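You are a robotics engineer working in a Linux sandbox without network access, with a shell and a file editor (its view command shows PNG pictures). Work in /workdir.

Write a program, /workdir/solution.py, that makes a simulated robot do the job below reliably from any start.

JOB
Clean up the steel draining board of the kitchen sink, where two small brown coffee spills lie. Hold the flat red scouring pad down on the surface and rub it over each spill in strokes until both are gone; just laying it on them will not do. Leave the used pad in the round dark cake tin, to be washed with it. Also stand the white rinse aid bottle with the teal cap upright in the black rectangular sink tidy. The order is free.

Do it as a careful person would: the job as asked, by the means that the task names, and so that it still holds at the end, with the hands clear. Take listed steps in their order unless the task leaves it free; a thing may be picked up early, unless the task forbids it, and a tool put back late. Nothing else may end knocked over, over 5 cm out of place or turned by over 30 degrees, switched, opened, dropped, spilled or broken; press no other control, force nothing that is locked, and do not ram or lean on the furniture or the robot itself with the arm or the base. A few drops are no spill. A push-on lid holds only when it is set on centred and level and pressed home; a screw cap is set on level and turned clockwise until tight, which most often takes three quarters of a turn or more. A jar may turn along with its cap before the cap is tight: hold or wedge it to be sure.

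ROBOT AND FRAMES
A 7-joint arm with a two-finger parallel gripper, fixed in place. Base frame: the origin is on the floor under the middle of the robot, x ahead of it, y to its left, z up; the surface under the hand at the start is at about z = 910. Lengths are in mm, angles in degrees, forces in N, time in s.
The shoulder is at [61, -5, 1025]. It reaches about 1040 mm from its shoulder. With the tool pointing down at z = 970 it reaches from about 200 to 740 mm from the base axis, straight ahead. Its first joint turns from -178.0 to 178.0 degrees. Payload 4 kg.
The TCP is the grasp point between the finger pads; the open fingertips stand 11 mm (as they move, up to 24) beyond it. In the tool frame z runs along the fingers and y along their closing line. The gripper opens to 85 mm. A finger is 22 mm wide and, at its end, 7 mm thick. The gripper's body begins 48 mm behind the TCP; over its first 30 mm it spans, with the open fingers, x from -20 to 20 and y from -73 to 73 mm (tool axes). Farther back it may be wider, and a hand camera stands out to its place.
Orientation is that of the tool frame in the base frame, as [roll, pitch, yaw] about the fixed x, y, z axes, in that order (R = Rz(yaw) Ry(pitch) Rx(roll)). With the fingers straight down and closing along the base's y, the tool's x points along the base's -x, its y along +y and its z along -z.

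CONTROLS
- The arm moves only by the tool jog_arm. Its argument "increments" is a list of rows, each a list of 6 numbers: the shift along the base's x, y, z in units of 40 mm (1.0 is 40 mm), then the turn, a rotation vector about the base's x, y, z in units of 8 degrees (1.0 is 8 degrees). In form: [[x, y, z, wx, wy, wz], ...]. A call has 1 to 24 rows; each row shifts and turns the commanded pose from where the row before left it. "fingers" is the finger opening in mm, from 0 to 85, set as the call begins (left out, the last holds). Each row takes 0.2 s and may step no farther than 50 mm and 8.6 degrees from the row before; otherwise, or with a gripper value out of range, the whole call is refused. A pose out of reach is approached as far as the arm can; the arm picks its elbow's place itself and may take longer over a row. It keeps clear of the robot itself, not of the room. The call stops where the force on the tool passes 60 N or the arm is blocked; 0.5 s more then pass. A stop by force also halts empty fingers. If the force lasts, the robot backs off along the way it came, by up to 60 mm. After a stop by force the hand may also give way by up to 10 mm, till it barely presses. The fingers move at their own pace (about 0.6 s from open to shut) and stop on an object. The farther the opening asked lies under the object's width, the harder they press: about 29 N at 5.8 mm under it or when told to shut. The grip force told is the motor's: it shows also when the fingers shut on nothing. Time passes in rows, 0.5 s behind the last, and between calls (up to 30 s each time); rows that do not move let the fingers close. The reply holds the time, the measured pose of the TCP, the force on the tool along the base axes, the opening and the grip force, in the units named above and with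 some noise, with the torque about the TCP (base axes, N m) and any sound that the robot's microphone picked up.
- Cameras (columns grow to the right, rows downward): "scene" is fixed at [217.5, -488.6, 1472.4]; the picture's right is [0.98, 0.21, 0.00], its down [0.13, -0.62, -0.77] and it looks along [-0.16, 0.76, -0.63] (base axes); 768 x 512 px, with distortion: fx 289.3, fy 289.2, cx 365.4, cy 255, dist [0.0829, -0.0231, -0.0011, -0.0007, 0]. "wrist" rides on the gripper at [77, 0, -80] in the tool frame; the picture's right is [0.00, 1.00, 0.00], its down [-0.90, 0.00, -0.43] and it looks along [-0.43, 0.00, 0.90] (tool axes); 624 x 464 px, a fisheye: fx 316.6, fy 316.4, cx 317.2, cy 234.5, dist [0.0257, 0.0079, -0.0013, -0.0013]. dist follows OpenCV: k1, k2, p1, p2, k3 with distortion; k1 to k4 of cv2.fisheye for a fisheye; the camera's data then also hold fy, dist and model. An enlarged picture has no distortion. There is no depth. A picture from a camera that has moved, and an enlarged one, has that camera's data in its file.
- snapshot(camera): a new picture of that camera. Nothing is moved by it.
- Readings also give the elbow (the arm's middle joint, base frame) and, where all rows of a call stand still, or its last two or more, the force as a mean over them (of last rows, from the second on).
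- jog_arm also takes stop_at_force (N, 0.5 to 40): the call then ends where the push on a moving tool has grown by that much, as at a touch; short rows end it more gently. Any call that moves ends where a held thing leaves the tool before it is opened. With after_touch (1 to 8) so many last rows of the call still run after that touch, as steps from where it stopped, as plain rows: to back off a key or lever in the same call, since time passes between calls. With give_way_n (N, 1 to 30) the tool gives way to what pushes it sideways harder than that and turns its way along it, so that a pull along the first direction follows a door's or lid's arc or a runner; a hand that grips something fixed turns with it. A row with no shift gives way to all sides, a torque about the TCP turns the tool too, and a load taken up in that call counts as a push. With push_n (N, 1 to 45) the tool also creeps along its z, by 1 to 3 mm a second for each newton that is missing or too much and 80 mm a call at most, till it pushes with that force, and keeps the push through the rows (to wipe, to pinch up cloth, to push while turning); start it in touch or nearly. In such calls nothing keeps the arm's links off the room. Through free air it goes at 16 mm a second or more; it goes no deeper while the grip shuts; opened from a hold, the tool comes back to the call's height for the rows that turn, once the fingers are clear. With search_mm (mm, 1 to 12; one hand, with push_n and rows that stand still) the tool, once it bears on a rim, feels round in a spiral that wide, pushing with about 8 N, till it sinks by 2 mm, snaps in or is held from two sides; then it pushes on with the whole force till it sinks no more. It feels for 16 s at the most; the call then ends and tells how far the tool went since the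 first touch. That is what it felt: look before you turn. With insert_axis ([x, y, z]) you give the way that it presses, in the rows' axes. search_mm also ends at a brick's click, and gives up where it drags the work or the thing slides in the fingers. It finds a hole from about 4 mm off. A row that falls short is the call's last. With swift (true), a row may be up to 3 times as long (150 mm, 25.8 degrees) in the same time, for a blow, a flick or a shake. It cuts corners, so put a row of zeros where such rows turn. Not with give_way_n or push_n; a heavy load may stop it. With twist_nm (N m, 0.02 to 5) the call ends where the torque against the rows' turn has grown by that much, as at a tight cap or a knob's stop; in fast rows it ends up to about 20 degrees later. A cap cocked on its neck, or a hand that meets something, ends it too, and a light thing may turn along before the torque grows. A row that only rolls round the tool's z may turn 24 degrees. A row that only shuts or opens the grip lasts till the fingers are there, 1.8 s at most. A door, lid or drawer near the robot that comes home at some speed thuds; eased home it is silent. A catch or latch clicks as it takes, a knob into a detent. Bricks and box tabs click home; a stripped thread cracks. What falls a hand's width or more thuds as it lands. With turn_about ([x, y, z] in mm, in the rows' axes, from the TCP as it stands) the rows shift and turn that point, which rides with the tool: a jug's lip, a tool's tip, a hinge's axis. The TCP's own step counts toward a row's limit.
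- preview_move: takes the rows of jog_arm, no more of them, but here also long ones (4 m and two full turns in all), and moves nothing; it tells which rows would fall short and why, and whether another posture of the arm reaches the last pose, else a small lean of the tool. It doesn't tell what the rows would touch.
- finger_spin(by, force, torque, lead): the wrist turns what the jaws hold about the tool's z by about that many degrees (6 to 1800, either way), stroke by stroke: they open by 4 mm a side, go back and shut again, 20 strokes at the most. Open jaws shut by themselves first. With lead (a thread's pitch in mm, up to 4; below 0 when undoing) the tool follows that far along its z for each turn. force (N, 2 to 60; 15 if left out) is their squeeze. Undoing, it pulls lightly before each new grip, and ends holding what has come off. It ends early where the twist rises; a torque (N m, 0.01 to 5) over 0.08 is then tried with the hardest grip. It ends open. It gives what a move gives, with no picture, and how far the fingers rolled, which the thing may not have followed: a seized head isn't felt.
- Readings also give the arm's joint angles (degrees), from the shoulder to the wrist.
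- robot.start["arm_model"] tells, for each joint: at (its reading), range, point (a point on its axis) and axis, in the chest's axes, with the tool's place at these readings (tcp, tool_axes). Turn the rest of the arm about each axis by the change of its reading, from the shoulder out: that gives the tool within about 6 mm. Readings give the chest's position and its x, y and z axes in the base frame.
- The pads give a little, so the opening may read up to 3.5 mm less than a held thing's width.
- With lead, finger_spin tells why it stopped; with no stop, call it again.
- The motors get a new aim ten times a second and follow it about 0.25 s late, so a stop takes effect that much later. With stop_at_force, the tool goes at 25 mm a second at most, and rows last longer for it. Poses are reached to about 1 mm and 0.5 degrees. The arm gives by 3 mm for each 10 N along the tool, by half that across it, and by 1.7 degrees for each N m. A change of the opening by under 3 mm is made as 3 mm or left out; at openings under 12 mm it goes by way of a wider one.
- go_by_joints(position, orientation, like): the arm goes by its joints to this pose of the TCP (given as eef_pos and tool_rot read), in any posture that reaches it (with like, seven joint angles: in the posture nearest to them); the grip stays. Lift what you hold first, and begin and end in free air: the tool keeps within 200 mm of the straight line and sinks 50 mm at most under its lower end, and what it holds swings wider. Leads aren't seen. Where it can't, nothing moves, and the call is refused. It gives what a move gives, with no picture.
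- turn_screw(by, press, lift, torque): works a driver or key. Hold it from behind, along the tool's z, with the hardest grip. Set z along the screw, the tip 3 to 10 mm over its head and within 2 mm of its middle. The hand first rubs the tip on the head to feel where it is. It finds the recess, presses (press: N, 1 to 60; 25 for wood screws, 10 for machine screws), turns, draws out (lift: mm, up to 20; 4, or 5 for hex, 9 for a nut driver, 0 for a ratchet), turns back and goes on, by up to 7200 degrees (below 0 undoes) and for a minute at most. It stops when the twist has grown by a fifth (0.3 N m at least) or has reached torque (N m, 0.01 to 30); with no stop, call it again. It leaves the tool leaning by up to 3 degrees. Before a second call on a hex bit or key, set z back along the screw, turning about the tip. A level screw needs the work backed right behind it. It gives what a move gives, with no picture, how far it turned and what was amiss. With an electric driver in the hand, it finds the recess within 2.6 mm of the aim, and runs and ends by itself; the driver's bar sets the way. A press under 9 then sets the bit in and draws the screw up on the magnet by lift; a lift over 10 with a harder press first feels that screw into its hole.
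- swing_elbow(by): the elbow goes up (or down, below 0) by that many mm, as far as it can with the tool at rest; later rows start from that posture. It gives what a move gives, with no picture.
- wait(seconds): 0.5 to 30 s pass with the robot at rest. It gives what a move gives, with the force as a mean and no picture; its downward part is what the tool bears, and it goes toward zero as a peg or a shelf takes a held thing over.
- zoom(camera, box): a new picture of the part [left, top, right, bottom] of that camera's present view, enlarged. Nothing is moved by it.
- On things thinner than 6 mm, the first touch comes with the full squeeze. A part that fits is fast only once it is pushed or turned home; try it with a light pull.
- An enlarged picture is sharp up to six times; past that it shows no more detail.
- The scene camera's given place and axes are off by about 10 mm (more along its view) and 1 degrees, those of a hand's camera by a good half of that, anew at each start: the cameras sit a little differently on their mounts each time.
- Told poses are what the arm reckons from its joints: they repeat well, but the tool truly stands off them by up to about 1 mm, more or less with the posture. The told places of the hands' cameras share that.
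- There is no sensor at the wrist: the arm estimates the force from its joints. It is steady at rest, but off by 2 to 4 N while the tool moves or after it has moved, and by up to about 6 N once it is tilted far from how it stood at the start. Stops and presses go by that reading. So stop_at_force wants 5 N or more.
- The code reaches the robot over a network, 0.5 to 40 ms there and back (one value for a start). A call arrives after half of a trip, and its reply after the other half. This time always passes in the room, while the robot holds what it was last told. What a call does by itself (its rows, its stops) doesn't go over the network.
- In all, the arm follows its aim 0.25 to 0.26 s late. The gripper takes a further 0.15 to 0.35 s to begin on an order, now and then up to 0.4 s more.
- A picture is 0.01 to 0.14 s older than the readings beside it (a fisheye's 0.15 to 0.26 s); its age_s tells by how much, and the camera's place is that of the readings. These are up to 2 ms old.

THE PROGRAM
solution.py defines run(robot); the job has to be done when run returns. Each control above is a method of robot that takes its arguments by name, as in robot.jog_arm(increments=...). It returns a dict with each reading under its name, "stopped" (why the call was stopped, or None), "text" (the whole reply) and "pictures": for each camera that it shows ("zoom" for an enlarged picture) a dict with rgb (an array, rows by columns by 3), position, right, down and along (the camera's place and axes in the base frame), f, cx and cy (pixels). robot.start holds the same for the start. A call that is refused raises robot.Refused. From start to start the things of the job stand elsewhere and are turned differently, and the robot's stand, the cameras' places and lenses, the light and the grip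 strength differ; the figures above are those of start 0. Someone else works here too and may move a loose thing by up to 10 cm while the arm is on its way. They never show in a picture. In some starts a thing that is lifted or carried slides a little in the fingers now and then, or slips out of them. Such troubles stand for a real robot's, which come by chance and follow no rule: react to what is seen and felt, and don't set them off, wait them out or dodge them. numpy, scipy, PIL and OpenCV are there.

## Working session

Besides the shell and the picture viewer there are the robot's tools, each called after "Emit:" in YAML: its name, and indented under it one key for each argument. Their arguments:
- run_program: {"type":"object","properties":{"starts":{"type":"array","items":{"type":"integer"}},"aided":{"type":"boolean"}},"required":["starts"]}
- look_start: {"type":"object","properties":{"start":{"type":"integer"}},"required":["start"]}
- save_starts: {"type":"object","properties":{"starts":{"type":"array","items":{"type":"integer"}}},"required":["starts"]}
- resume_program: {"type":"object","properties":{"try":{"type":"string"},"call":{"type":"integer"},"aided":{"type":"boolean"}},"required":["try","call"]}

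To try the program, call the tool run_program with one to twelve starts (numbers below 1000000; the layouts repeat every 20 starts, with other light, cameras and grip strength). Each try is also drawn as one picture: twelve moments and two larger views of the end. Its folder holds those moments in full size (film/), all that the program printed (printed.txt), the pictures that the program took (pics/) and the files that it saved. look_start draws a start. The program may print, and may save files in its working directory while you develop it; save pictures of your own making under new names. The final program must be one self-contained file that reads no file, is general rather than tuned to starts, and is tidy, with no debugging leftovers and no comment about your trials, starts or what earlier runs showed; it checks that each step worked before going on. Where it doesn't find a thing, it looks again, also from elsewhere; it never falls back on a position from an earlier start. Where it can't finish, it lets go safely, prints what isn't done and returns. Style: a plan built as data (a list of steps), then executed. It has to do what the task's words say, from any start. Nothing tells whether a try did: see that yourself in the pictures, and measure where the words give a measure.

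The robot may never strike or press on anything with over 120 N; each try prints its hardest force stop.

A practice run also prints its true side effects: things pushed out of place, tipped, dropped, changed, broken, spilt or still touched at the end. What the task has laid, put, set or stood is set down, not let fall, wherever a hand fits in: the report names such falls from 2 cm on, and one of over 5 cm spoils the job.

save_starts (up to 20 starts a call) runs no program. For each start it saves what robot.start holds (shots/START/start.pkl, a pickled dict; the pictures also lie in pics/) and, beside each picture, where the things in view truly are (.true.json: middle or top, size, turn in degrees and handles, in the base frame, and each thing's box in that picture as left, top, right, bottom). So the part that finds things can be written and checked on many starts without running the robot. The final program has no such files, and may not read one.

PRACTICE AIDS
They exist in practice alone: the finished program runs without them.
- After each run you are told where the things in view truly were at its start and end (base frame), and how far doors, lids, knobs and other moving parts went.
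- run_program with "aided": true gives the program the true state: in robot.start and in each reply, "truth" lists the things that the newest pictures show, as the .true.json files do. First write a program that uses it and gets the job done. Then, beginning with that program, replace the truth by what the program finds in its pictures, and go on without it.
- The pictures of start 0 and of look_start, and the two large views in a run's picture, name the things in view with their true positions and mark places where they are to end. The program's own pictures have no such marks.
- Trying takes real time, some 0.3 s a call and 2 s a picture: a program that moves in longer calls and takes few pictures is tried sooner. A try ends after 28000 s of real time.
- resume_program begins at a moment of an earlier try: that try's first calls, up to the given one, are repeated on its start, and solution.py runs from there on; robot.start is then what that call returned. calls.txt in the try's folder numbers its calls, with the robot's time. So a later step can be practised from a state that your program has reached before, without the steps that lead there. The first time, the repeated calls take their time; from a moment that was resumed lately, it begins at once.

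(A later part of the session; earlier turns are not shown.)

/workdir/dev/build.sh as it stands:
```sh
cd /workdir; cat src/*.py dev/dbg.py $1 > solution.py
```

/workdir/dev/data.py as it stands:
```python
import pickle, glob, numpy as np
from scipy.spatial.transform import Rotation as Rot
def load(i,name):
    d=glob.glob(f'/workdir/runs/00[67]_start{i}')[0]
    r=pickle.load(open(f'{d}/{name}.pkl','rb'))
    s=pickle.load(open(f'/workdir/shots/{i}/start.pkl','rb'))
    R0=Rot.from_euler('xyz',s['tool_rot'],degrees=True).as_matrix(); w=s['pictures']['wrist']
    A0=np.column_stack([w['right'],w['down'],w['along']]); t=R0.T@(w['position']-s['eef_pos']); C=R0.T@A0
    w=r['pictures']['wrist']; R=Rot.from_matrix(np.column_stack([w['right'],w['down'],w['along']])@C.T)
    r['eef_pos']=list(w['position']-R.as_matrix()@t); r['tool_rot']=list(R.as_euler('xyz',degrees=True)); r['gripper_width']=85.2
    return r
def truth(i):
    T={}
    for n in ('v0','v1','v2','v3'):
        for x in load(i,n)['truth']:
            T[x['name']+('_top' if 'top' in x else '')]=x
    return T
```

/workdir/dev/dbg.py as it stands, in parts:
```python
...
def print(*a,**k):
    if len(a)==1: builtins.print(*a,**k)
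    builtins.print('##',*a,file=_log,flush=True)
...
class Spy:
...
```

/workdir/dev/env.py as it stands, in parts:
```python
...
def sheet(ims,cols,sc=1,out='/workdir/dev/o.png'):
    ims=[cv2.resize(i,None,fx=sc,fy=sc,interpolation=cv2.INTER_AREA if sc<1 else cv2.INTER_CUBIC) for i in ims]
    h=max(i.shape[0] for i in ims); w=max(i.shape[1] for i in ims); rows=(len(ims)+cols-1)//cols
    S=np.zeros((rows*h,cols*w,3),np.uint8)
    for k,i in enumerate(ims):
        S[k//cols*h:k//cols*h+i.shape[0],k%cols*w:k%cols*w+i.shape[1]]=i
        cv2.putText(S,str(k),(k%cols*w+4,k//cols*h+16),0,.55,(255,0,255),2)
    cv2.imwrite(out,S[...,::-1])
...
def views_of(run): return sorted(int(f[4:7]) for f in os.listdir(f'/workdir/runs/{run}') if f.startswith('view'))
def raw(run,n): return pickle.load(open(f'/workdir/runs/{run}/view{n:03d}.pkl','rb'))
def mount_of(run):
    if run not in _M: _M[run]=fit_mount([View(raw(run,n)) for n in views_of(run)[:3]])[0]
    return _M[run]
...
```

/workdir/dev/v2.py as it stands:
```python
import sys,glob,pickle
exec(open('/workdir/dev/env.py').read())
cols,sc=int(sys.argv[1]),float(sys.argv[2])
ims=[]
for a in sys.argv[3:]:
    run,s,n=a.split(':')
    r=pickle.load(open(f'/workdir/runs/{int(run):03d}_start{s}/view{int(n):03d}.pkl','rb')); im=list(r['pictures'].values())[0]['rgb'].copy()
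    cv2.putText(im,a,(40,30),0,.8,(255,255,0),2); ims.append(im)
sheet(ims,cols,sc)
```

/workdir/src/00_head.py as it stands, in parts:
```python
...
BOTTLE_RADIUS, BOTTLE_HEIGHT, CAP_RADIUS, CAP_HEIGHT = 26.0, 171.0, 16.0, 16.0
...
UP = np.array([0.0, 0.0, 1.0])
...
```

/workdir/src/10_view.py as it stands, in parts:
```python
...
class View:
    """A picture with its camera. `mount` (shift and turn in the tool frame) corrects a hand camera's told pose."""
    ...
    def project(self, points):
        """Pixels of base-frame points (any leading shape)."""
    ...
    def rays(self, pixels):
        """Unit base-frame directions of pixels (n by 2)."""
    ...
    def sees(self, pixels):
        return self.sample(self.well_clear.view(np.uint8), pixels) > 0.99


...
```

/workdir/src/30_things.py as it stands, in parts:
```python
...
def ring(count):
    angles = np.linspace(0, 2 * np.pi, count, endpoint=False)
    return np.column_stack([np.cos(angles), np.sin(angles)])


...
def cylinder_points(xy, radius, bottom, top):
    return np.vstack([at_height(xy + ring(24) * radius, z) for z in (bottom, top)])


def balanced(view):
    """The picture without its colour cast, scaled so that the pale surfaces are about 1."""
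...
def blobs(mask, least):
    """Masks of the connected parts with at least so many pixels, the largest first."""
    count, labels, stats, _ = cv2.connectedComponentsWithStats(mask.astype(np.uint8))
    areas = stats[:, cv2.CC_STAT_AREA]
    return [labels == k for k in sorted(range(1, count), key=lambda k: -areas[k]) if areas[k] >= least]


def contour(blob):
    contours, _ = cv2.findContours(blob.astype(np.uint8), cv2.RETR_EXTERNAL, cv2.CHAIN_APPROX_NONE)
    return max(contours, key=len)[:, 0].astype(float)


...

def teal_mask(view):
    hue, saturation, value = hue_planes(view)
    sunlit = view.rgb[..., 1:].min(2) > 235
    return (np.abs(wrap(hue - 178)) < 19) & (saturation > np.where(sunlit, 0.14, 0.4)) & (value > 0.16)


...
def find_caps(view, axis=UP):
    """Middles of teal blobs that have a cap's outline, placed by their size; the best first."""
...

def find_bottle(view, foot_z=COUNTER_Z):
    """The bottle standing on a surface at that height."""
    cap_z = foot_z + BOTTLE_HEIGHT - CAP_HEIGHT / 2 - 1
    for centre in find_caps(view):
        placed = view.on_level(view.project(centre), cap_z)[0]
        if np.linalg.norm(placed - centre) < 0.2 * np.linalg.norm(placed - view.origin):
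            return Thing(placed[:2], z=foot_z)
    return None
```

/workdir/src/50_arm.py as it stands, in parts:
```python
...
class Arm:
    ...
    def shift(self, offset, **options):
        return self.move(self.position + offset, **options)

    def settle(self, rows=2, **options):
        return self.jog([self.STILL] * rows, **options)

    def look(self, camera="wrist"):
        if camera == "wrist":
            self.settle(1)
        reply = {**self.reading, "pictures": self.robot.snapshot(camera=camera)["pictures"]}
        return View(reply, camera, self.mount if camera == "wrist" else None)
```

```bash
cd /workdir; grep -E "snap|jog" runs/013_start39/log.txt | awk '/jog/{l=$0} /snap/{print substr($0,1,62), "|", substr(l,1,70)}' | sed -n 14,70p | cut -c1-150; python dev/v2.py 2 1 13:30:44 13:30:47 13:30:50 13:30:53
```

```text
51 snap [('rinse aid', [768.0, -59.0, 997.0], 95.0, 1), ('scou | 50 jog 1  t 62.7 p [469.8, 23.9, 1170.6] r [180, -25, 0] F [0.2, -1.0,
54 snap [('rinse aid', [768.0, -59.0, 997.0], 95.0, 1), ('scou | 53 jog 1  t 64.7 p [470.2, 129.1, 1169.6] r [180, -25, 0] F [0.4, -0.5
58 snap [('rinse aid', [768.0, -59.0, 997.0], 95.0, 1), ('scou | 57 jog 1  t 70.7 p [490.4, 26.8, 1030.3] r [-180, 0, -91] F [-0.3, -1.
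61 snap [('rinse aid', [768.0, -59.0, 997.0], 95.0, 1), ('scou | 60 jog 1  t 72.4 p [491.2, 25.0, 962.3] r [180, 0, -91] F [-0.8, -0.2,
64 snap [('rinse aid', [768.0, -59.0, 997.0], 95.0, 1), ('scou | 63 jog 1  t 75.7 p [490.6, 24.5, 934.4] r [180, 0, -90] F [-0.8, -1.3,
70 snap [('rinse aid', [768.0, -59.0, 997.0], 95.0, 1), ('scou | 69 jog 1  t 82.3 p [527.4, 74.0, 1029.7] r [180, 0, -98] F [2.1, 0.0, 
74 snap [('rinse aid', [768.0, -59.0, 997.0], 95.0, 1), ('scou | 73 jog 1  t 87.8 p [450.0, -49.8, 1120.4] r [180, -25, 0] F [-0.2, 0.0
77 snap [('rinse aid', [768.0, -59.0, 997.0], 95.0, 1), ('scou | 76 jog 1  t 89.9 p [450.1, 74.8, 1120.3] r [-180, -25, 0] F [-0.5, -1.
80 snap [('rinse aid', [768.0, -59.0, 997.0], 95.0, 1), ('scou | 79 jog 1  t 91.9 p [449.9, 197.0, 1120.1] r [-180, -25, 0] F [0.3, -1.
85 snap [('rinse aid', [768.0, -59.0, 997.0], 95.0, 1), ('scou | 84 jog 1  t 97.8 p [524.8, 75.0, 1029.9] r [-180, 0, -90] F [1.4, 0.5,
88 snap [('rinse aid', [768.0, -59.0, 997.0], 95.0, 1), ('scou | 87 jog 1  t 99.5 p [526.2, 75.0, 962.0] r [-180, 0, -90] F [1.0, -0.4,
91 snap [('rinse aid', [768.0, -59.0, 997.0], 95.0, 1), ('scou | 90 jog 1  t 102.7 p [526.5, 74.5, 934.4] r [180, 0, -90] F [1.9, 0.2, 
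98 snap [('rinse aid', [768.0, -59.0, 997.0], 95.0, 1), ('scou | 97 jog 1  t 122.5 p [535.8, 77.3, 933.2] r [-180, 0, -90] F [0.8, 4.4,
104 snap [('rinse aid', [768.0, -59.0, 997.0], 95.0, 1), ('sco | 103 jog 1  t 141.0 p [539.2, 65.8, 933.0] r [180, -1, -91] F [0.8, -5.
110 snap [('rinse aid', [768.0, -59.0, 997.0], 95.0, 1), ('sco | 109 jog 1  t 148.0 p [450.9, -48.4, 1120.9] r [180, -25, 0] F [1.1, 0.
113 snap [('rinse aid', [768.0, -59.0, 997.0], 95.0, 1), ('sco | 112 jog 1  t 150.1 p [449.9, 73.8, 1119.9] r [-180, -25, 0] F [-0.6, -
116 snap [('rinse aid', [768.0, -59.0, 997.0], 95.0, 1), ('sco | 115 jog 1  t 152.3 p [449.8, 196.9, 1119.9] r [-180, -25, 0] F [1.9, 0
120 snap [('rinse aid', [768.0, -59.0, 997.0], 95.0, 1), ('sco | 119 jog 1  t 155.7 p [560.0, 139.8, 1220.3] r [-180, -25, 0] F [0.6, -
124 snap [('rinse aid', [768.0, -59.0, 997.0], 95.0, 1), ('sco | 123 jog 1  t 160.7 p [515.6, 74.2, 1029.7] r [180, 0, -89] F [1.8, 0.8
127 snap [('rinse aid', [768.0, -59.0, 997.0], 95.0, 1), ('sco | 126 jog 1  t 162.4 p [516.5, 74.4, 961.7] r [-180, 0, -89] F [-1.0, -1
130 snap [('rinse aid', [768.0, -59.0, 997.0], 95.0, 1), ('sco | 129 jog 1  t 166.3 p [515.3, 73.6, 921.9] r [-180, 0, -88] F [-0.7, 0.
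136 snap [('rinse aid', [768.0, -59.0, 997.0], 95.0, 1), ('sco | 135 jog 1  t 173.7 p [514.7, 73.2, 1020.1] r [180, 0, -88] F [0.6, -0.
139 snap [('rinse aid', [768.0, -59.0, 997.0], 95.0, 1), ('sco | 138 jog 1  t 176.3 p [520.6, 115.5, 1099.8] r [-168, 0, -76] F [0.7, -
143 snap [('rinse aid', [768.0, -59.0, 997.0], 95.0, 1), ('sco | 142 jog 1  t 181.1 p [699.5, 162.5, 1007.4] r [-168, 0, -76] F [1.2, -
147 snap [('rinse aid', [768.0, -59.0, 997.0], 95.0, 1), ('sco | 146 jog 1  t 186.6 p [700.1, 161.5, 944.3] r [-168, 0, -76] F [3.0, -0
151 snap [('rinse aid', [768.0, -59.0, 997.0], 95.0, 1), ('sco | 150 jog 1  t 193.1 p [639.4, 169.2, 1171.1] r [-180, -30, 0] F [4.2, -
154 snap [('rinse aid', [768.0, -59.0, 997.0], 95.0, 1), ('sco | 153 jog 1  t 195.8 p [637.8, -56.7, 1189.8] r [-180, -35, 0] F [0.7, 1
157 snap [('rinse aid', [768.0, -59.0, 997.0], 95.0, 1), ('sco | 156 jog 1  t 198.6 p [560.5, 139.7, 1219.2] r [-180, -25, 0] F [0.6, -
160 snap [('rinse aid', [768.0, -59.0, 997.0], 95.0, 1), ('sco | 159 jog 1  t 201.0 p [649.6, 30.5, 1190.9] r [180, -25, 0] F [-0.6, 0.
163 snap [('rinse aid', [768.0, -59.0, 997.0], 95.0, 1), ('sco | 162 jog 1  t 203.5 p [640.5, 240.1, 1189.7] r [180, -25, 15] F [1.0, 0
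166 snap [('rinse aid', [768.0, -59.0, 997.0], 95.0, 1), ('sco | 165 jog 1  t 207.0 p [328.8, 329.7, 1200.2] r [-180, -48, 52] F [1.1, 
169 snap [('rinse aid', [768.0, -59.0, 997.0], 95.0, 1), ('sco | 168 jog 1  t 209.9 p [540.3, 400.4, 1199.3] r [180, -45, 42] F [1.7, -
172 snap [('rinse aid', [768.0, -59.0, 997.0], 95.0, 1), ('sco | 171 jog 1  t 212.6 p [330.3, 519.7, 1200.5] r [-180, -40, 65] F [-0.4,
175 snap [('rinse aid', [768.0, -59.0, 997.0], 95.0, 1), ('sco | 174 jog 1  t 215.2 p [170.2, 380.0, 1199.4] r [180, -45, 78] F [0.3, -
178 snap [('rinse aid', [768.0, -59.0, 997.0], 95.0, 1), ('sco | 177 jog 1  t 219.6 p [639.2, 240.1, 1190.2] r [180, -25, 15] F [1.1, -
181 snap [('rinse aid', [768.0, -59.0, 997.0], 95.0, 1), ('sco | 180 jog 1  t 222.3 p [649.9, 29.9, 1190.7] r [-180, -25, 0] F [0.7, -0
184 snap [('rinse aid', [768.0, -59.0, 997.0], 95.0, 1), ('sco | 183 jog 1  t 224.6 p [768.0, -61.3, 1192.0] r [180, -42, -5] F [0.2, -
187 snap [('rinse aid', [768.0, -59.0, 997.0], 95.0, 1), ('sco | 186 jog 1  t 226.5 p [767.4, -61.1, 1111.7] r [180, -42, -5] F [0.4, -
190 snap [('rinse aid', [768.0, -59.0, 997.0], 95.0, 1), ('sco | 189 jog 1  t 229.8 p [766.3, -60.6, 1062.2] r [180, -42, -5] F [1.0, -
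193 snap [('rinse aid', [768.0, -59.0, 997.0], 95.0, 1), ('sco | 192 jog 1  t 233.6 p [766.0, -60.3, 1062.7] r [-179, -42, -5] F [1.2, 
196 snap [('rinse aid', [767.0, -60.0, 1124.0], 95.0, 1), ('sc | 195 jog 1  t 237.5 p [765.9, -60.0, 1189.3] r [180, -42, -5] F [1.4, 0
201 snap [('rinse aid', [552.0, -56.0, 1124.0], 93.0, 1), ('sc | 200 jog 1  t 243.0 p [550.9, -56.7, 1190.2] r [180, -42, -6] F [0.7, 0
204 snap [('rinse aid', [768.0, -57.0, 1124.0], 95.0, 0), ('sc | 203 jog 1  t 246.3 p [766.8, -58.0, 1189.3] r [180, -42, -5] F [1.9, 0
211 snap [('rinse aid', [760.0, -85.0, 997.0], 99.0, 1), ('sco | 210 jog 1  t 259.4 p [637.6, -56.9, 1188.9] r [180, -35, 0] F [1.8, -1
```

View /workdir/dev/o.png

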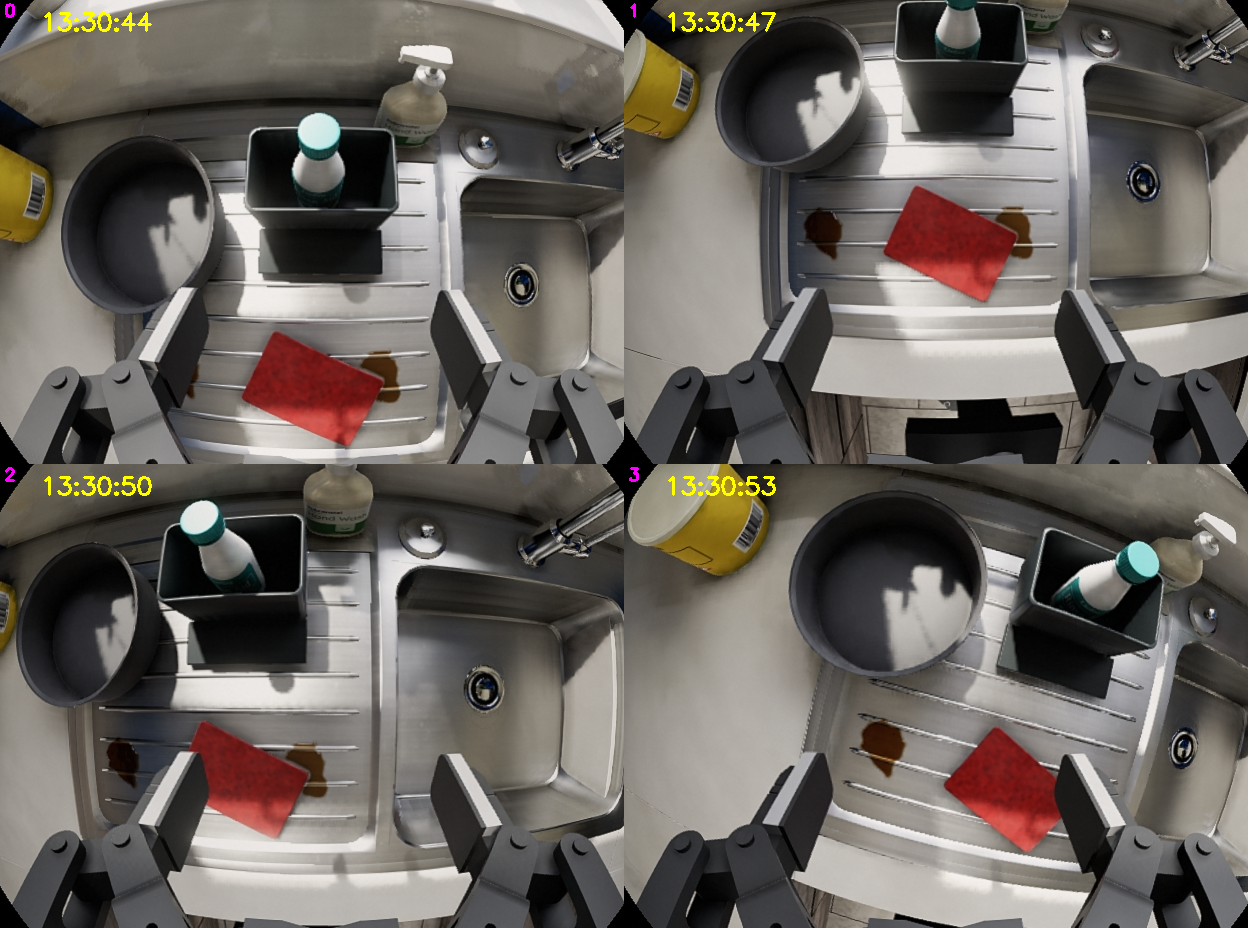

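```bash
cd /workdir; sed -n 36,44p runs/013_start31/calls.txt | cut -c1-150; cat > dev/x1.py <<'E'
def run(robot):
    r=Spy(robot); arm=Arm(r)
    def show(tag):
        v=arm.look()
        b=[x for x in r.truth.values() if x['name'] in('rinse aid bottle','lid')]
        builtins.print(tag,arm.position,arm.opening,arm.force,[(x['centre'],x.get('tilt')) for x in b])
    arm.reading=robot.start
    arm.settle(4,fingers=70); show('open')
    for k in range(3):
        arm.shift(18*UP,step=20); show('up')
    arm.shift(36*UP,step=20); show('up')
E
sh dev/build.sh dev/x1.py
```

```text
36 48.8 s jog_arm
37 48.8 s snapshot
38 53.5 s jog_arm
39 56.4 s jog_arm
40 58.1 s jog_arm
41 60.4 s jog_arm
42 62.4 s jog_arm
43 63.2 s jog_arm
44 63.2 s snapshot
```

Emit:
resume_program:
  try: "013_start31"
  call: 39
  aided: true

```text
start 31: the program ran to its end; ended at 66 s after 15 calls; force stops 0; side effects: none; picture: runs/014_start31/film.png
truly, at the start (base frame, mm): rinse aid bottle middle [429.0, 593.0, 994.0], turned 170.0 degrees; sink tidy top [732.0, 69.0, 912.0], turned -162.0 degrees; scouring pad middle [525.0, 87.0, 913.0], turned -65.0 degrees; cake tin top [722.0, 289.0, 915.0], turned 180.0 degrees; lid middle [429.0, 593.0, 1073.0], turned 170.0 degrees; cake tin middle [722.0, 288.0, 949.0], turned 180.0 degrees; sink tidy middle [706.0, 60.0, 958.0], turned -162.0 degrees
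truly, at the end (base frame, mm): rinse aid bottle middle [726.0, 88.0, 996.0], turned 116.0 degrees; scouring pad middle [525.0, 87.0, 913.0], turned -65.0 degrees; cake tin top [722.0, 289.0, 915.0], turned 180.0 degrees; lid middle [726.0, 88.0, 1075.0], turned 116.0 degrees; soap dispenser pump middle [862.0, -30.0, 1071.0], slid to -0.0 (shut 0.0, open 13.0); sink tidy middle [706.0, 60.0, 958.0], turned -162.0 degrees; soap dispenser middle [862.0, -40.0, 981.0], turned -90.0 degrees; hand gel bottle middle [975.0, -50.0, 1166.0], turned -90.0 degrees; lid middle [975.0, -50.0, 1215.0], turned -90.0 degrees; cake tin middle [722.0, 288.0, 949.0], turned 180.0 degrees; plug middle [847.0, -158.0, 926.0], turned -90.0 degrees; kitchen sink tap spout middle [775.0, -337.0, 1182.0], turned to 0.0 degrees (shut 0.0, open 60.0); pot plant middle [973.0, 396.0, 1311.0], turned 180.0 degrees
truly, parts that move: soap dispenser pump slides from 0 (shut) to 13 (open) mm: -0 at the start, -0 to -0 on the way, -0 at the end; kitchen sink tap spout turns from 0 (shut) to 60 (open) degrees: 0 at the start, 0 to 0 on the way, 0 at the end
open [ 732.5   68.9 1062.5] 69.5 [-0.9  0.6  2. ] [([726.0, 88.0, 996.0], 0), ([975.0, -50.0, 1215.0], 0)]
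up [ 732.5   68.6 1080.7] 69.5 [0.6 1.4 0.4] [([726.0, 88.0, 996.0], 0), ([975.0, -50.0, 1215.0], 0)]
up [ 732.1   68.8 1098.2] 69.5 [0.3 1.4 1.4] [([726.0, 88.0, 996.0], 0), ([975.0, -50.0, 1215.0], 0)]
up [ 732.4   68.9 1116.5] 69.5 [-1.   0.2  0.8] [([726.0, 88.0, 996.0], 0), ([975.0, -50.0, 1215.0], 0)]
up [ 732.6   68.6 1152.5] 69.5 [0.4 1.9 1.4] [([726.0, 88.0, 996.0], 0), ([975.0, -50.0, 1215.0], 0)]
```

```bash
cd /workdir; ls runs/014_start31; python dev/v2.py 2 1 13:31:37 14:31:3 14:31:6 14:31:9
```

```text
calls.txt
film
film.png
log.txt
pics
printed.txt
solution.py
view003.pkl
view006.pkl
view009.pkl
view012.pkl
view015.pkl
```

View /workdir/dev/o.png

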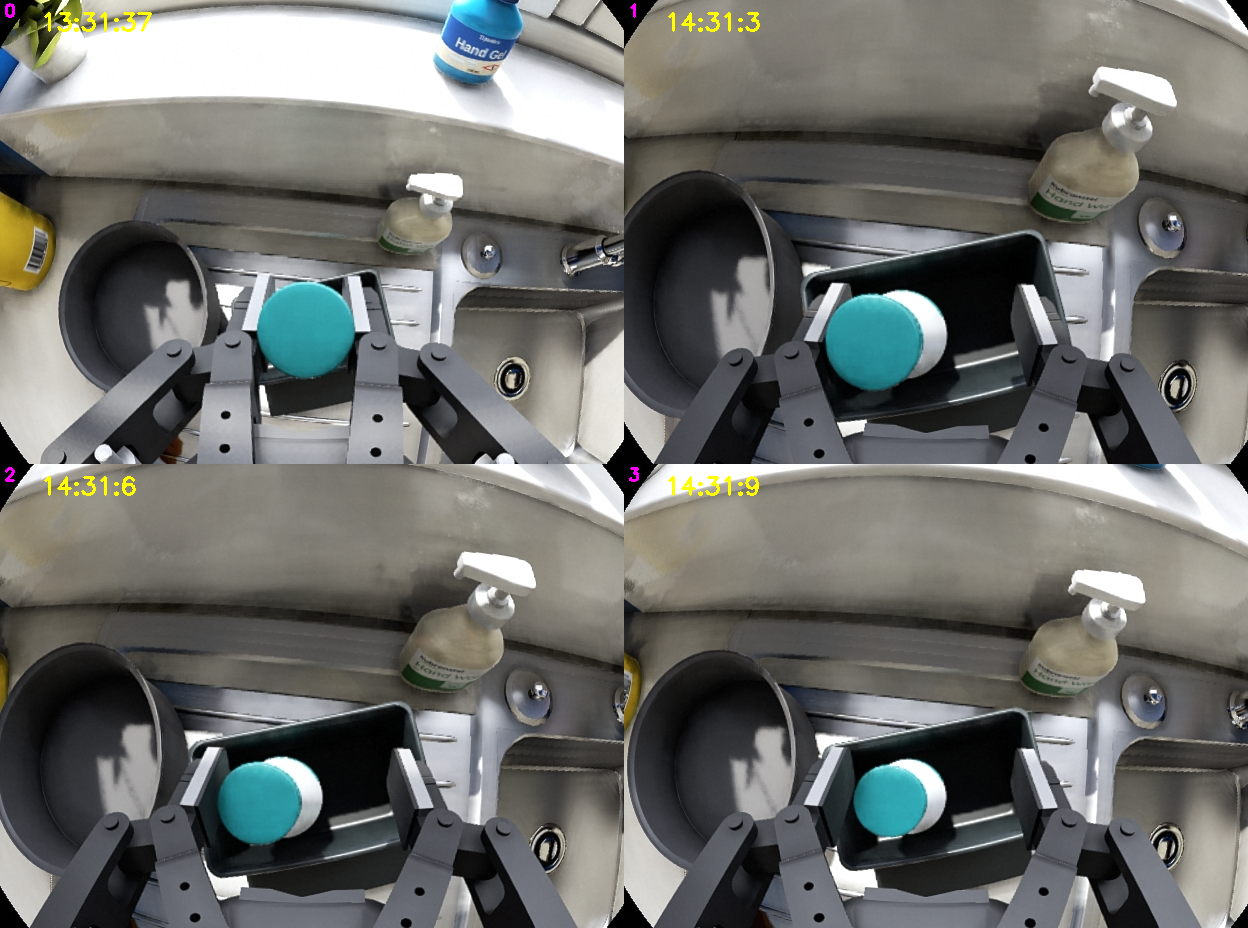

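```bash
cd /workdir; cat > dev/x1.py <<'E'
def run(robot):
    r=Spy(robot); arm=Arm(r)
    def show(tag):
        v=arm.look()
        b=[x for x in r.truth.values() if x['name'] in('rinse aid bottle',)]
        builtins.print(tag,arm.position,arm.opening,arm.reading['grip_force'],arm.force,[(x['centre'],x.get('tilt')) for x in b])
    arm.reading=robot.start
    for w in (36,42,70):
        arm.settle(3,fingers=w); show('open')
    arm.shift(36*UP,step=20); show('up')
E
sh dev/build.sh dev/x1.py
```

```text
(no output)
```

Emit:
resume_program:
  try: "013_start31"
  call: 39
  aided: true

```text
start 31: the program ran to its end; ended at 65 s after 12 calls; force stops 0; side effects: none; picture: runs/015_start31/film.png
truly, at the start (base frame, mm): rinse aid bottle middle [429.0, 593.0, 994.0], turned 170.0 degrees; sink tidy top [732.0, 69.0, 912.0], turned -162.0 degrees; scouring pad middle [525.0, 87.0, 913.0], turned -65.0 degrees; cake tin top [722.0, 289.0, 915.0], turned 180.0 degrees; lid middle [429.0, 593.0, 1073.0], turned 170.0 degrees; cake tin middle [722.0, 288.0, 949.0], turned 180.0 degrees; sink tidy middle [706.0, 60.0, 958.0], turned -162.0 degrees
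truly, at the end (base frame, mm): rinse aid bottle middle [731.0, 74.0, 996.0], turned 117.0 degrees; sink tidy top [732.0, 69.0, 912.0], turned -162.0 degrees; scouring pad middle [525.0, 87.0, 913.0], turned -65.0 degrees; cake tin top [722.0, 289.0, 915.0], turned 180.0 degrees; lid middle [731.0, 74.0, 1075.0], turned 117.0 degrees; sink tidy middle [706.0, 60.0, 958.0], turned -162.0 degrees; soap dispenser pump middle [862.0, -30.0, 1071.0], slid to -0.0 (shut 0.0, open 13.0); soap dispenser middle [862.0, -40.0, 981.0], turned -90.0 degrees; cake tin middle [722.0, 288.0, 949.0], turned 180.0 degrees; hand gel bottle middle [975.0, -50.0, 1166.0], turned -90.0 degrees; lid middle [975.0, -50.0, 1215.0], turned -90.0 degrees; plug middle [847.0, -158.0, 926.0], turned -90.0 degrees; kitchen sink tap spout middle [775.0, -337.0, 1182.0], turned to 0.0 degrees (shut 0.0, open 60.0); pot plant middle [973.0, 396.0, 1311.0], turned 180.0 degrees
truly, parts that move: soap dispenser pump slides from 0 (shut) to 13 (open) mm: -0 at the start, -0 to -0 on the way, -0 at the end; kitchen sink tap spout turns from 0 (shut) to 60 (open) degrees: 0 at the start, 0 to 0 on the way, 0 at the end
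open [ 732.4   68.8 1062.4] 36.7 0.2 [-0.7  0.7  2.5] [([731.0, 73.0, 996.0], 1)]
open [ 732.4   68.8 1062.4] 41.8 0.0 [-0.8  0.4  2.2] [([731.0, 74.0, 996.0], 0)]
open [ 732.4   68.8 1062.3] 70.9 0.1 [-0.6  0.5  2.3] [([731.0, 74.0, 996.0], 0)]
up [ 732.2   68.8 1098.4] 70.9 0.1 [0.8 0.6 0.9] [([731.0, 74.0, 996.0], 0)]
```

```bash
cd /workdir; cat > dev/mkcaps.py <<'E'
exec(open('/workdir/dev/env.py').read())
out=[]
for d in sorted(glob.glob('/workdir/runs/01[23]_*')+[x for p in sys.argv[1:] for x in glob.glob(f'/workdir/runs/{p}_*')]):
    run=os.path.basename(d); M=mount_of(run)
    for n in views_of(run):
        r=raw(run,n); b=[x for x in r['truth'] or [] if x['name']=='rinse aid bottle' and 'centre' in x]
        if not b or b[0].get('tilt',0)>3: 
            if not b: out.append((run,n,M,None))
            continue
        v=View(r,mount=M); cap=np.array(b[0]['centre'])+[0,0,78.5]
        px=v.project(cylinder_points(cap[:2],16,cap[2]-8,cap[2]+8))
        inside=(px>2).all() and (px<[622,462]).all() and v.sees(px).mean()>0.3
        if inside: out.append((run,n,M,cap))
pickle.dump(out,open('/workdir/dev/caps.pkl','wb')); print(len(out),sum(o[3] is not None for o in out))
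E
python dev/mkcaps.py; cat > dev/t16.py <<'E'
exec(open('/workdir/dev/env.py').read())
from multiprocessing import Pool
D=pickle.load(open('/workdir/dev/caps.pkl','rb'))
def job(d):
    run,n,M,cap=d; v=View(raw(run,n),mount=M)
    if cap is None: 
        b=find_bottle(v); return ('false' if b else 'none',None,None,None)
    b=find_bottle(v,cap[2]-162.5); caps=find_caps(v)
    px=v.project(cap).astype(int); R=int(v.focal[0]*30/np.linalg.norm(cap-v.origin))
    P=np.pad(v.rgb,((200,200),(200,200),(0,0))); Q=np.pad(teal_mask(v),200)
    sl=np.s_[px[1]+200-R:px[1]+200+R,px[0]+200-R:px[0]+200+R]
    crop=np.hstack([cv2.resize(P[sl],(90,90)),np.dstack([cv2.resize(Q[sl].astype(np.uint8)*255,(90,90))]*3)])
    c=min(caps,key=lambda c:np.linalg.norm(c-cap))-cap if caps else None
    return ('miss' if b is None else 'ok', None if b is None else b.xy-cap[:2], c, crop)
with Pool(2) as p: R=p.map(job,D,20)
from collections import Counter
print(Counter(r[0] for r in R))
E=np.array([r[1] for r in R if r[0]=='ok']); print('xy err',np.percentile(np.linalg.norm(E,axis=1),[50,90,99,100]))
print('false',[(d[0],d[1]) for d,r in zip(D,R) if r[0]=='false'][:20])
bad=[(d,r) for d,r in zip(D,R) if r[0]=='miss' or r[0]=='ok' and np.linalg.norm(r[1])>7]
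print([(k,d[0][2:],d[1],r[0]) for k,(d,r) in enumerate(bad[:70])])
if bad: sheet([r[3] for d,r in bad[:70]],7)
E
time python dev/t16.py
```

```text
287 287
Counter({'ok': 226, 'miss': 61})
xy err [1.5 3.4 7.3 9.9]
false []
[(0, '2_start1', 102, 'miss'), (1, '2_start17', 116, 'miss'), (2, '2_start17', 119, 'miss'), (3, '2_start17', 172, 'miss'), (4, '2_start17', 225, 'miss'), (5, '2_start17', 228, 'miss'), (6, '2_start19', 66, 'miss'), (7, '2_start2', 14, 'ok'), (8, '2_start3', 131, 'miss'), (9, '2_start3', 169, 'miss'), (10, '2_start5', 14, 'ok'), (11, '2_start5', 150, 'miss'), (12, '2_start5', 188, 'miss'), (13, '2_start6', 159, 'miss'), (14, '2_start6', 197, 'miss'), (15, '3_start21', 44, 'miss'), (16, '3_start21', 56, 'miss'), (17, '3_start21', 156, 'miss'), (18, '3_start22', 53, 'miss'), (19, '3_start24', 119, 'miss'), (20, '3_start29', 45, 'miss'), (21, '3_start29', 156, 'miss'), (22, '3_start30', 14, 'ok'), (23, '3_start30', 44, 'miss'), (24, '3_start30', 50, 'miss'), (25, '3_start30', 53, 'miss'), (26, '3_start30', 68, 'miss'), (27, '3_start30', 71, 'miss'), (28, '3_start30', 77, 'miss'), (29, '3_start30', 80, 'miss'), (30, '3_start30', 84, 'miss'), (31, '3_start30', 90, 'miss'), (32, '3_start30', 93, 'miss'), (33, '3_start30', 108, 'miss'), (34, '3_start30', 111, 'miss'), (35, '3_start30', 117, 'miss'), (36, '3_start30', 120, 'miss'), (37, '3_start30', 124, 'miss'), (38, '3_start30', 130, 'miss'), (39, '3_start30', 133, 'miss'), (40, '3_start30', 148, 'miss'), (41, '3_start30', 151, 'miss'), (42, '3_start30', 157, 'miss'), (43, '3_start30', 160, 'miss'), (44, '3_start30', 164, 'miss'), (45, '3_start30', 170, 'miss'), (46, '3_start30', 173, 'miss'), (47, '3_start30', 192, 'miss'), (48, '3_start30', 289, 'miss'), (49, '3_start30', 292, 'miss'), (50, '3_start30', 298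, 'miss'), (51, '3_start30', 301, 'miss'), (52, '3_start30', 316, 'miss'), (53, '3_start30', 319, 'miss'), (54, '3_start30', 325, 'miss'), (55, '3_start30', 328, 'miss'), (56, '3_start30', 332, 'miss'), (57, '3_start30', 338, 'miss'), (58, '3_start30', 341, 'miss'), (59, '3_start32', 53, 'miss'), (60, '3_start37', 53, 'miss'), (61, '3_start39', 154, 'miss'), (62, '3_start39', 157, 'miss'), (63, '3_start39', 160, 'miss')]
real	0m31.347s
user	0m55.458s
sys	0m4.739s
```

View /workdir/dev/o.png

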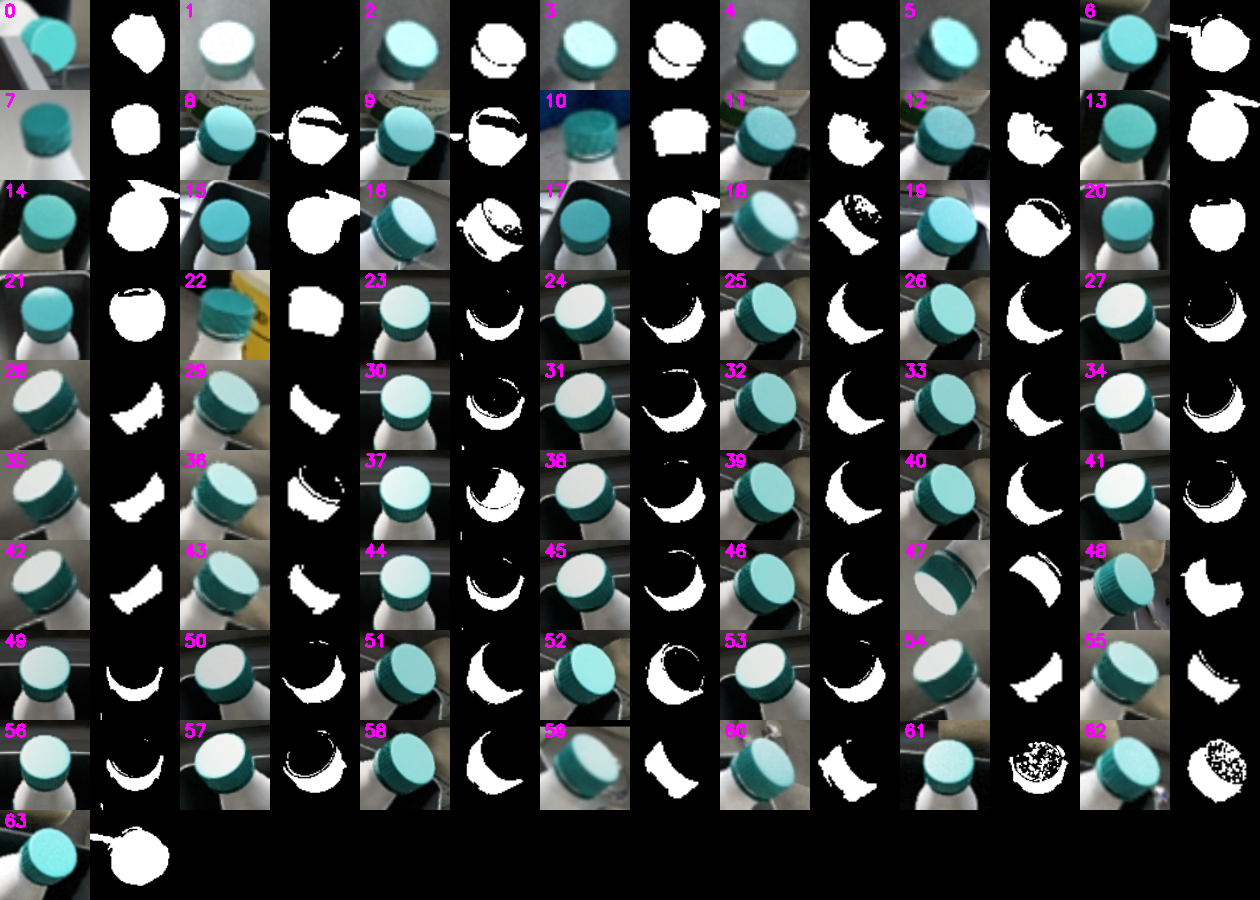

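```bash
cd /workdir; python - <<'E'
p='src/30_things.py'; s=open(p).read()
a=s.index('def teal_mask'); b=s.index('def find_bottle')
s=s[:a]+'''def teal_mask(view, least=0.15):
    red, green, blue = cv2.split(balanced(view))
    chroma = np.minimum(green, blue) - red
    return ndimage.binary_fill_holes((chroma > least) & (np.abs(green - blue) < 0.5 * chroma))


def cap_outlines(view, centre, axis):
    """The outlines of a cap and of its top in the picture."""
    rim = ring(32) @ np.linalg.svd(axis[None])[2][1:] * CAP_RADIUS
    ends = view.project([centre + rim + axis * s * (CAP_HEIGHT / 2 + 1) for s in (1, -1)]).astype(np.float32)
    return cv2.convexHull(np.vstack(ends)), ends[0]


def fit_cap(view, blob, axis):
    """The misfit and the middle of a cap that shows as this blob, or with its top lost in glare."""
    edge = contour(blob)
    edge = edge[::max(len(edge) // 50, 1)]
    middle, radius = cv2.minEnclosingCircle(edge.astype(np.float32))
    whole = blob.sum() > 0.88 * cv2.contourArea(cv2.convexHull(edge.astype(np.float32)))

    def misfit(centre):
        outline, top = ([cv2.pointPolygonTest(line, tuple(p), True) for p in edge] for line in cap_outlines(view, centre, axis))
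        return np.array(outline) - 0.5 if whole else np.minimum(outline, np.negative(top)) - 0.5

    guess = view.origin + view.rays(middle)[0] * view.focal[0] * (CAP_RADIUS + 2) / radius
    fit = optimize.least_squares(misfit, guess, loss="soft_l1", diff_step=1e-4, max_nfev=30)
    return np.abs(fit.fun).mean() / radius + (0 if whole else 0.025), fit.x


def find_caps(view, axis=UP):
    """Middles of teal blobs that have a cap's outline, placed by their size; the best first."""
    masks = [ndimage.binary_opening(teal_mask(view, least), iterations=2) for least in (0.12, 0.22)]
    fits = [fit_cap(view, blob, axis) for mask in masks for blob in blobs(mask, 60)[:4]]
    return [centre for error, centre in sorted(fits, key=lambda fit: fit[0]) if error < 0.07]


'''+s[b:]
open(p,'w').write(s)
E
sed -i 's/Q=np.pad(teal_mask(v),200)/Q=np.pad(teal_mask(v,0.12),200)/' dev/t16.py; time python dev/t16.py
```

```text
Counter({'ok': 277, 'miss': 10})
xy err [1.7 4.4 8.2 9.4]
false []
[(0, '2_start17', 106, 'ok'), (1, '2_start17', 296, 'ok'), (2, '2_start17', 306, 'ok'), (3, '2_start17', 312, 'ok'), (4, '2_start17', 322, 'ok'), (5, '2_start17', 328, 'ok'), (6, '2_start2', 14, 'ok'), (7, '3_start30', 44, 'miss'), (8, '3_start30', 77, 'miss'), (9, '3_start30', 84, 'miss'), (10, '3_start30', 117, 'miss'), (11, '3_start30', 157, 'miss'), (12, '3_start30', 164, 'miss'), (13, '3_start30', 192, 'miss'), (14, '3_start30', 292, 'miss'), (15, '3_start30', 325, 'miss'), (16, '3_start30', 332, 'miss')]
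real	0m46.797s
user	1m27.087s
sys	0m4.405s
```

View /workdir/dev/o.png

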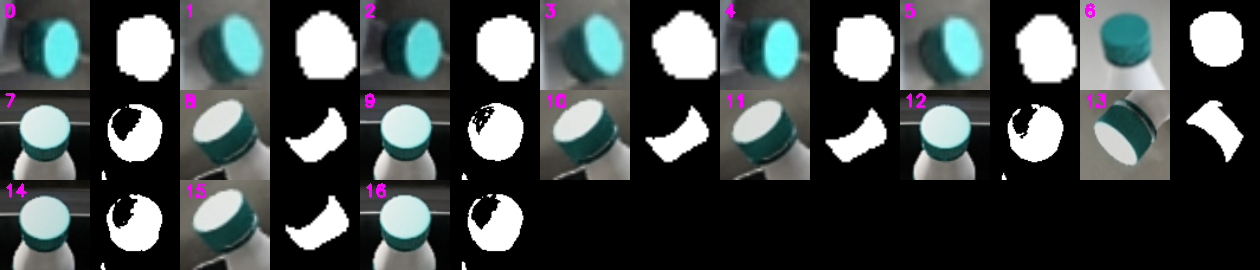

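```bash
cd /workdir; python - <<'E'
p='src/30_things.py'; s=open(p).read()
s=s.replace('''        outline, top = ([cv2.pointPolygonTest(line, tuple(p), True) for p in edge] for line in cap_outlines(view, centre, axis))
        return np.array(outline) - 0.5 if whole else np.minimum(outline, np.negative(top)) - 0.5
''','''        outline, top = np.array([[cv2.pointPolygonTest(line, tuple(p), True) for p in edge]
                                 for line in cap_outlines(view, centre, axis)])
        return outline if whole else np.minimum(outline, np.maximum(-top, 0.25 * top))
''')
open(p,'w').write(s)
p='dev/mkcaps.py'; s=open(p).read()
s=s.replace("if inside: out.append((run,n,M,cap))","out.append((run,n,M,cap,inside))").replace("if not b: out.append((run,n,M,None))","pass")
open(p,'w').write(s)
p='dev/t16.py'; s=open(p).read()
s=s.replace("run,n,M,cap=d","run,n,M,cap,inside=d").replace('''    if cap is None: 
        b=find_bottle(v); return ('false' if b else 'none',None,None,None)''','''    if not inside:
        if n%2: return ('none',None,None,None)
        b=find_bottle(v); return ('false' if b and np.linalg.norm(b.xy-cap[:2])>12 else 'none',None,None,None)''')
s=s.replace("c, crop)","c, crop, np.linalg.norm(cap-v.origin))")
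s=s.replace("print('false'","""for lo,hi in ((0,130),(130,200),(200,280),(280,900)):
    Q=[r for r in R if r[0]=='ok' and lo<r[4]<hi]; E=np.array([r[1] for r in Q]); C=np.array([r[2] for r in Q]); print(lo,hi,len(Q),'xy',np.percentile(np.linalg.norm(E,axis=1),[50,90,100]),'z',np.percentile(C[:,2],[0,10,50,90,100]))
print('false'""")
open(p,'w').write(s)
E
python dev/mkcaps.py; time python dev/t16.py
```

```text
1103 1103
Counter({'none': 816, 'ok': 280, 'miss': 7})
xy err [1.7 4.4 8.2 9.4]
0 130 32 xy [0.9 1.4 2. ] z [-3.3 -2.7 -1.5  0.5  1.3]
130 200 41 xy [0.9 1.7 2.1] z [-4.  -3.  -1.1  1.1  3.1]
200 280 80 xy [1.6 4.8 5.6] z [-5.3 -2.6  0.7  6.1 13.4]
280 900 127 xy [2.5 5.2 9.4] z [-16.9  -6.7   1.3   7.4  22.1]
false []
[(0, '2_start17', 106, 'ok'), (1, '2_start17', 116, 'miss'), (2, '2_start17', 296, 'ok'), (3, '2_start17', 306, 'ok'), (4, '2_start17', 312, 'ok'), (5, '2_start17', 322, 'ok'), (6, '2_start17', 328, 'ok'), (7, '2_start2', 14, 'ok'), (8, '3_start30', 77, 'miss'), (9, '3_start30', 84, 'miss'), (10, '3_start30', 117, 'miss'), (11, '3_start30', 157, 'miss'), (12, '3_start30', 192, 'miss'), (13, '3_start30', 325, 'miss')]
real	1m9.105s
user	2m8.018s
sys	0m7.504s
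```

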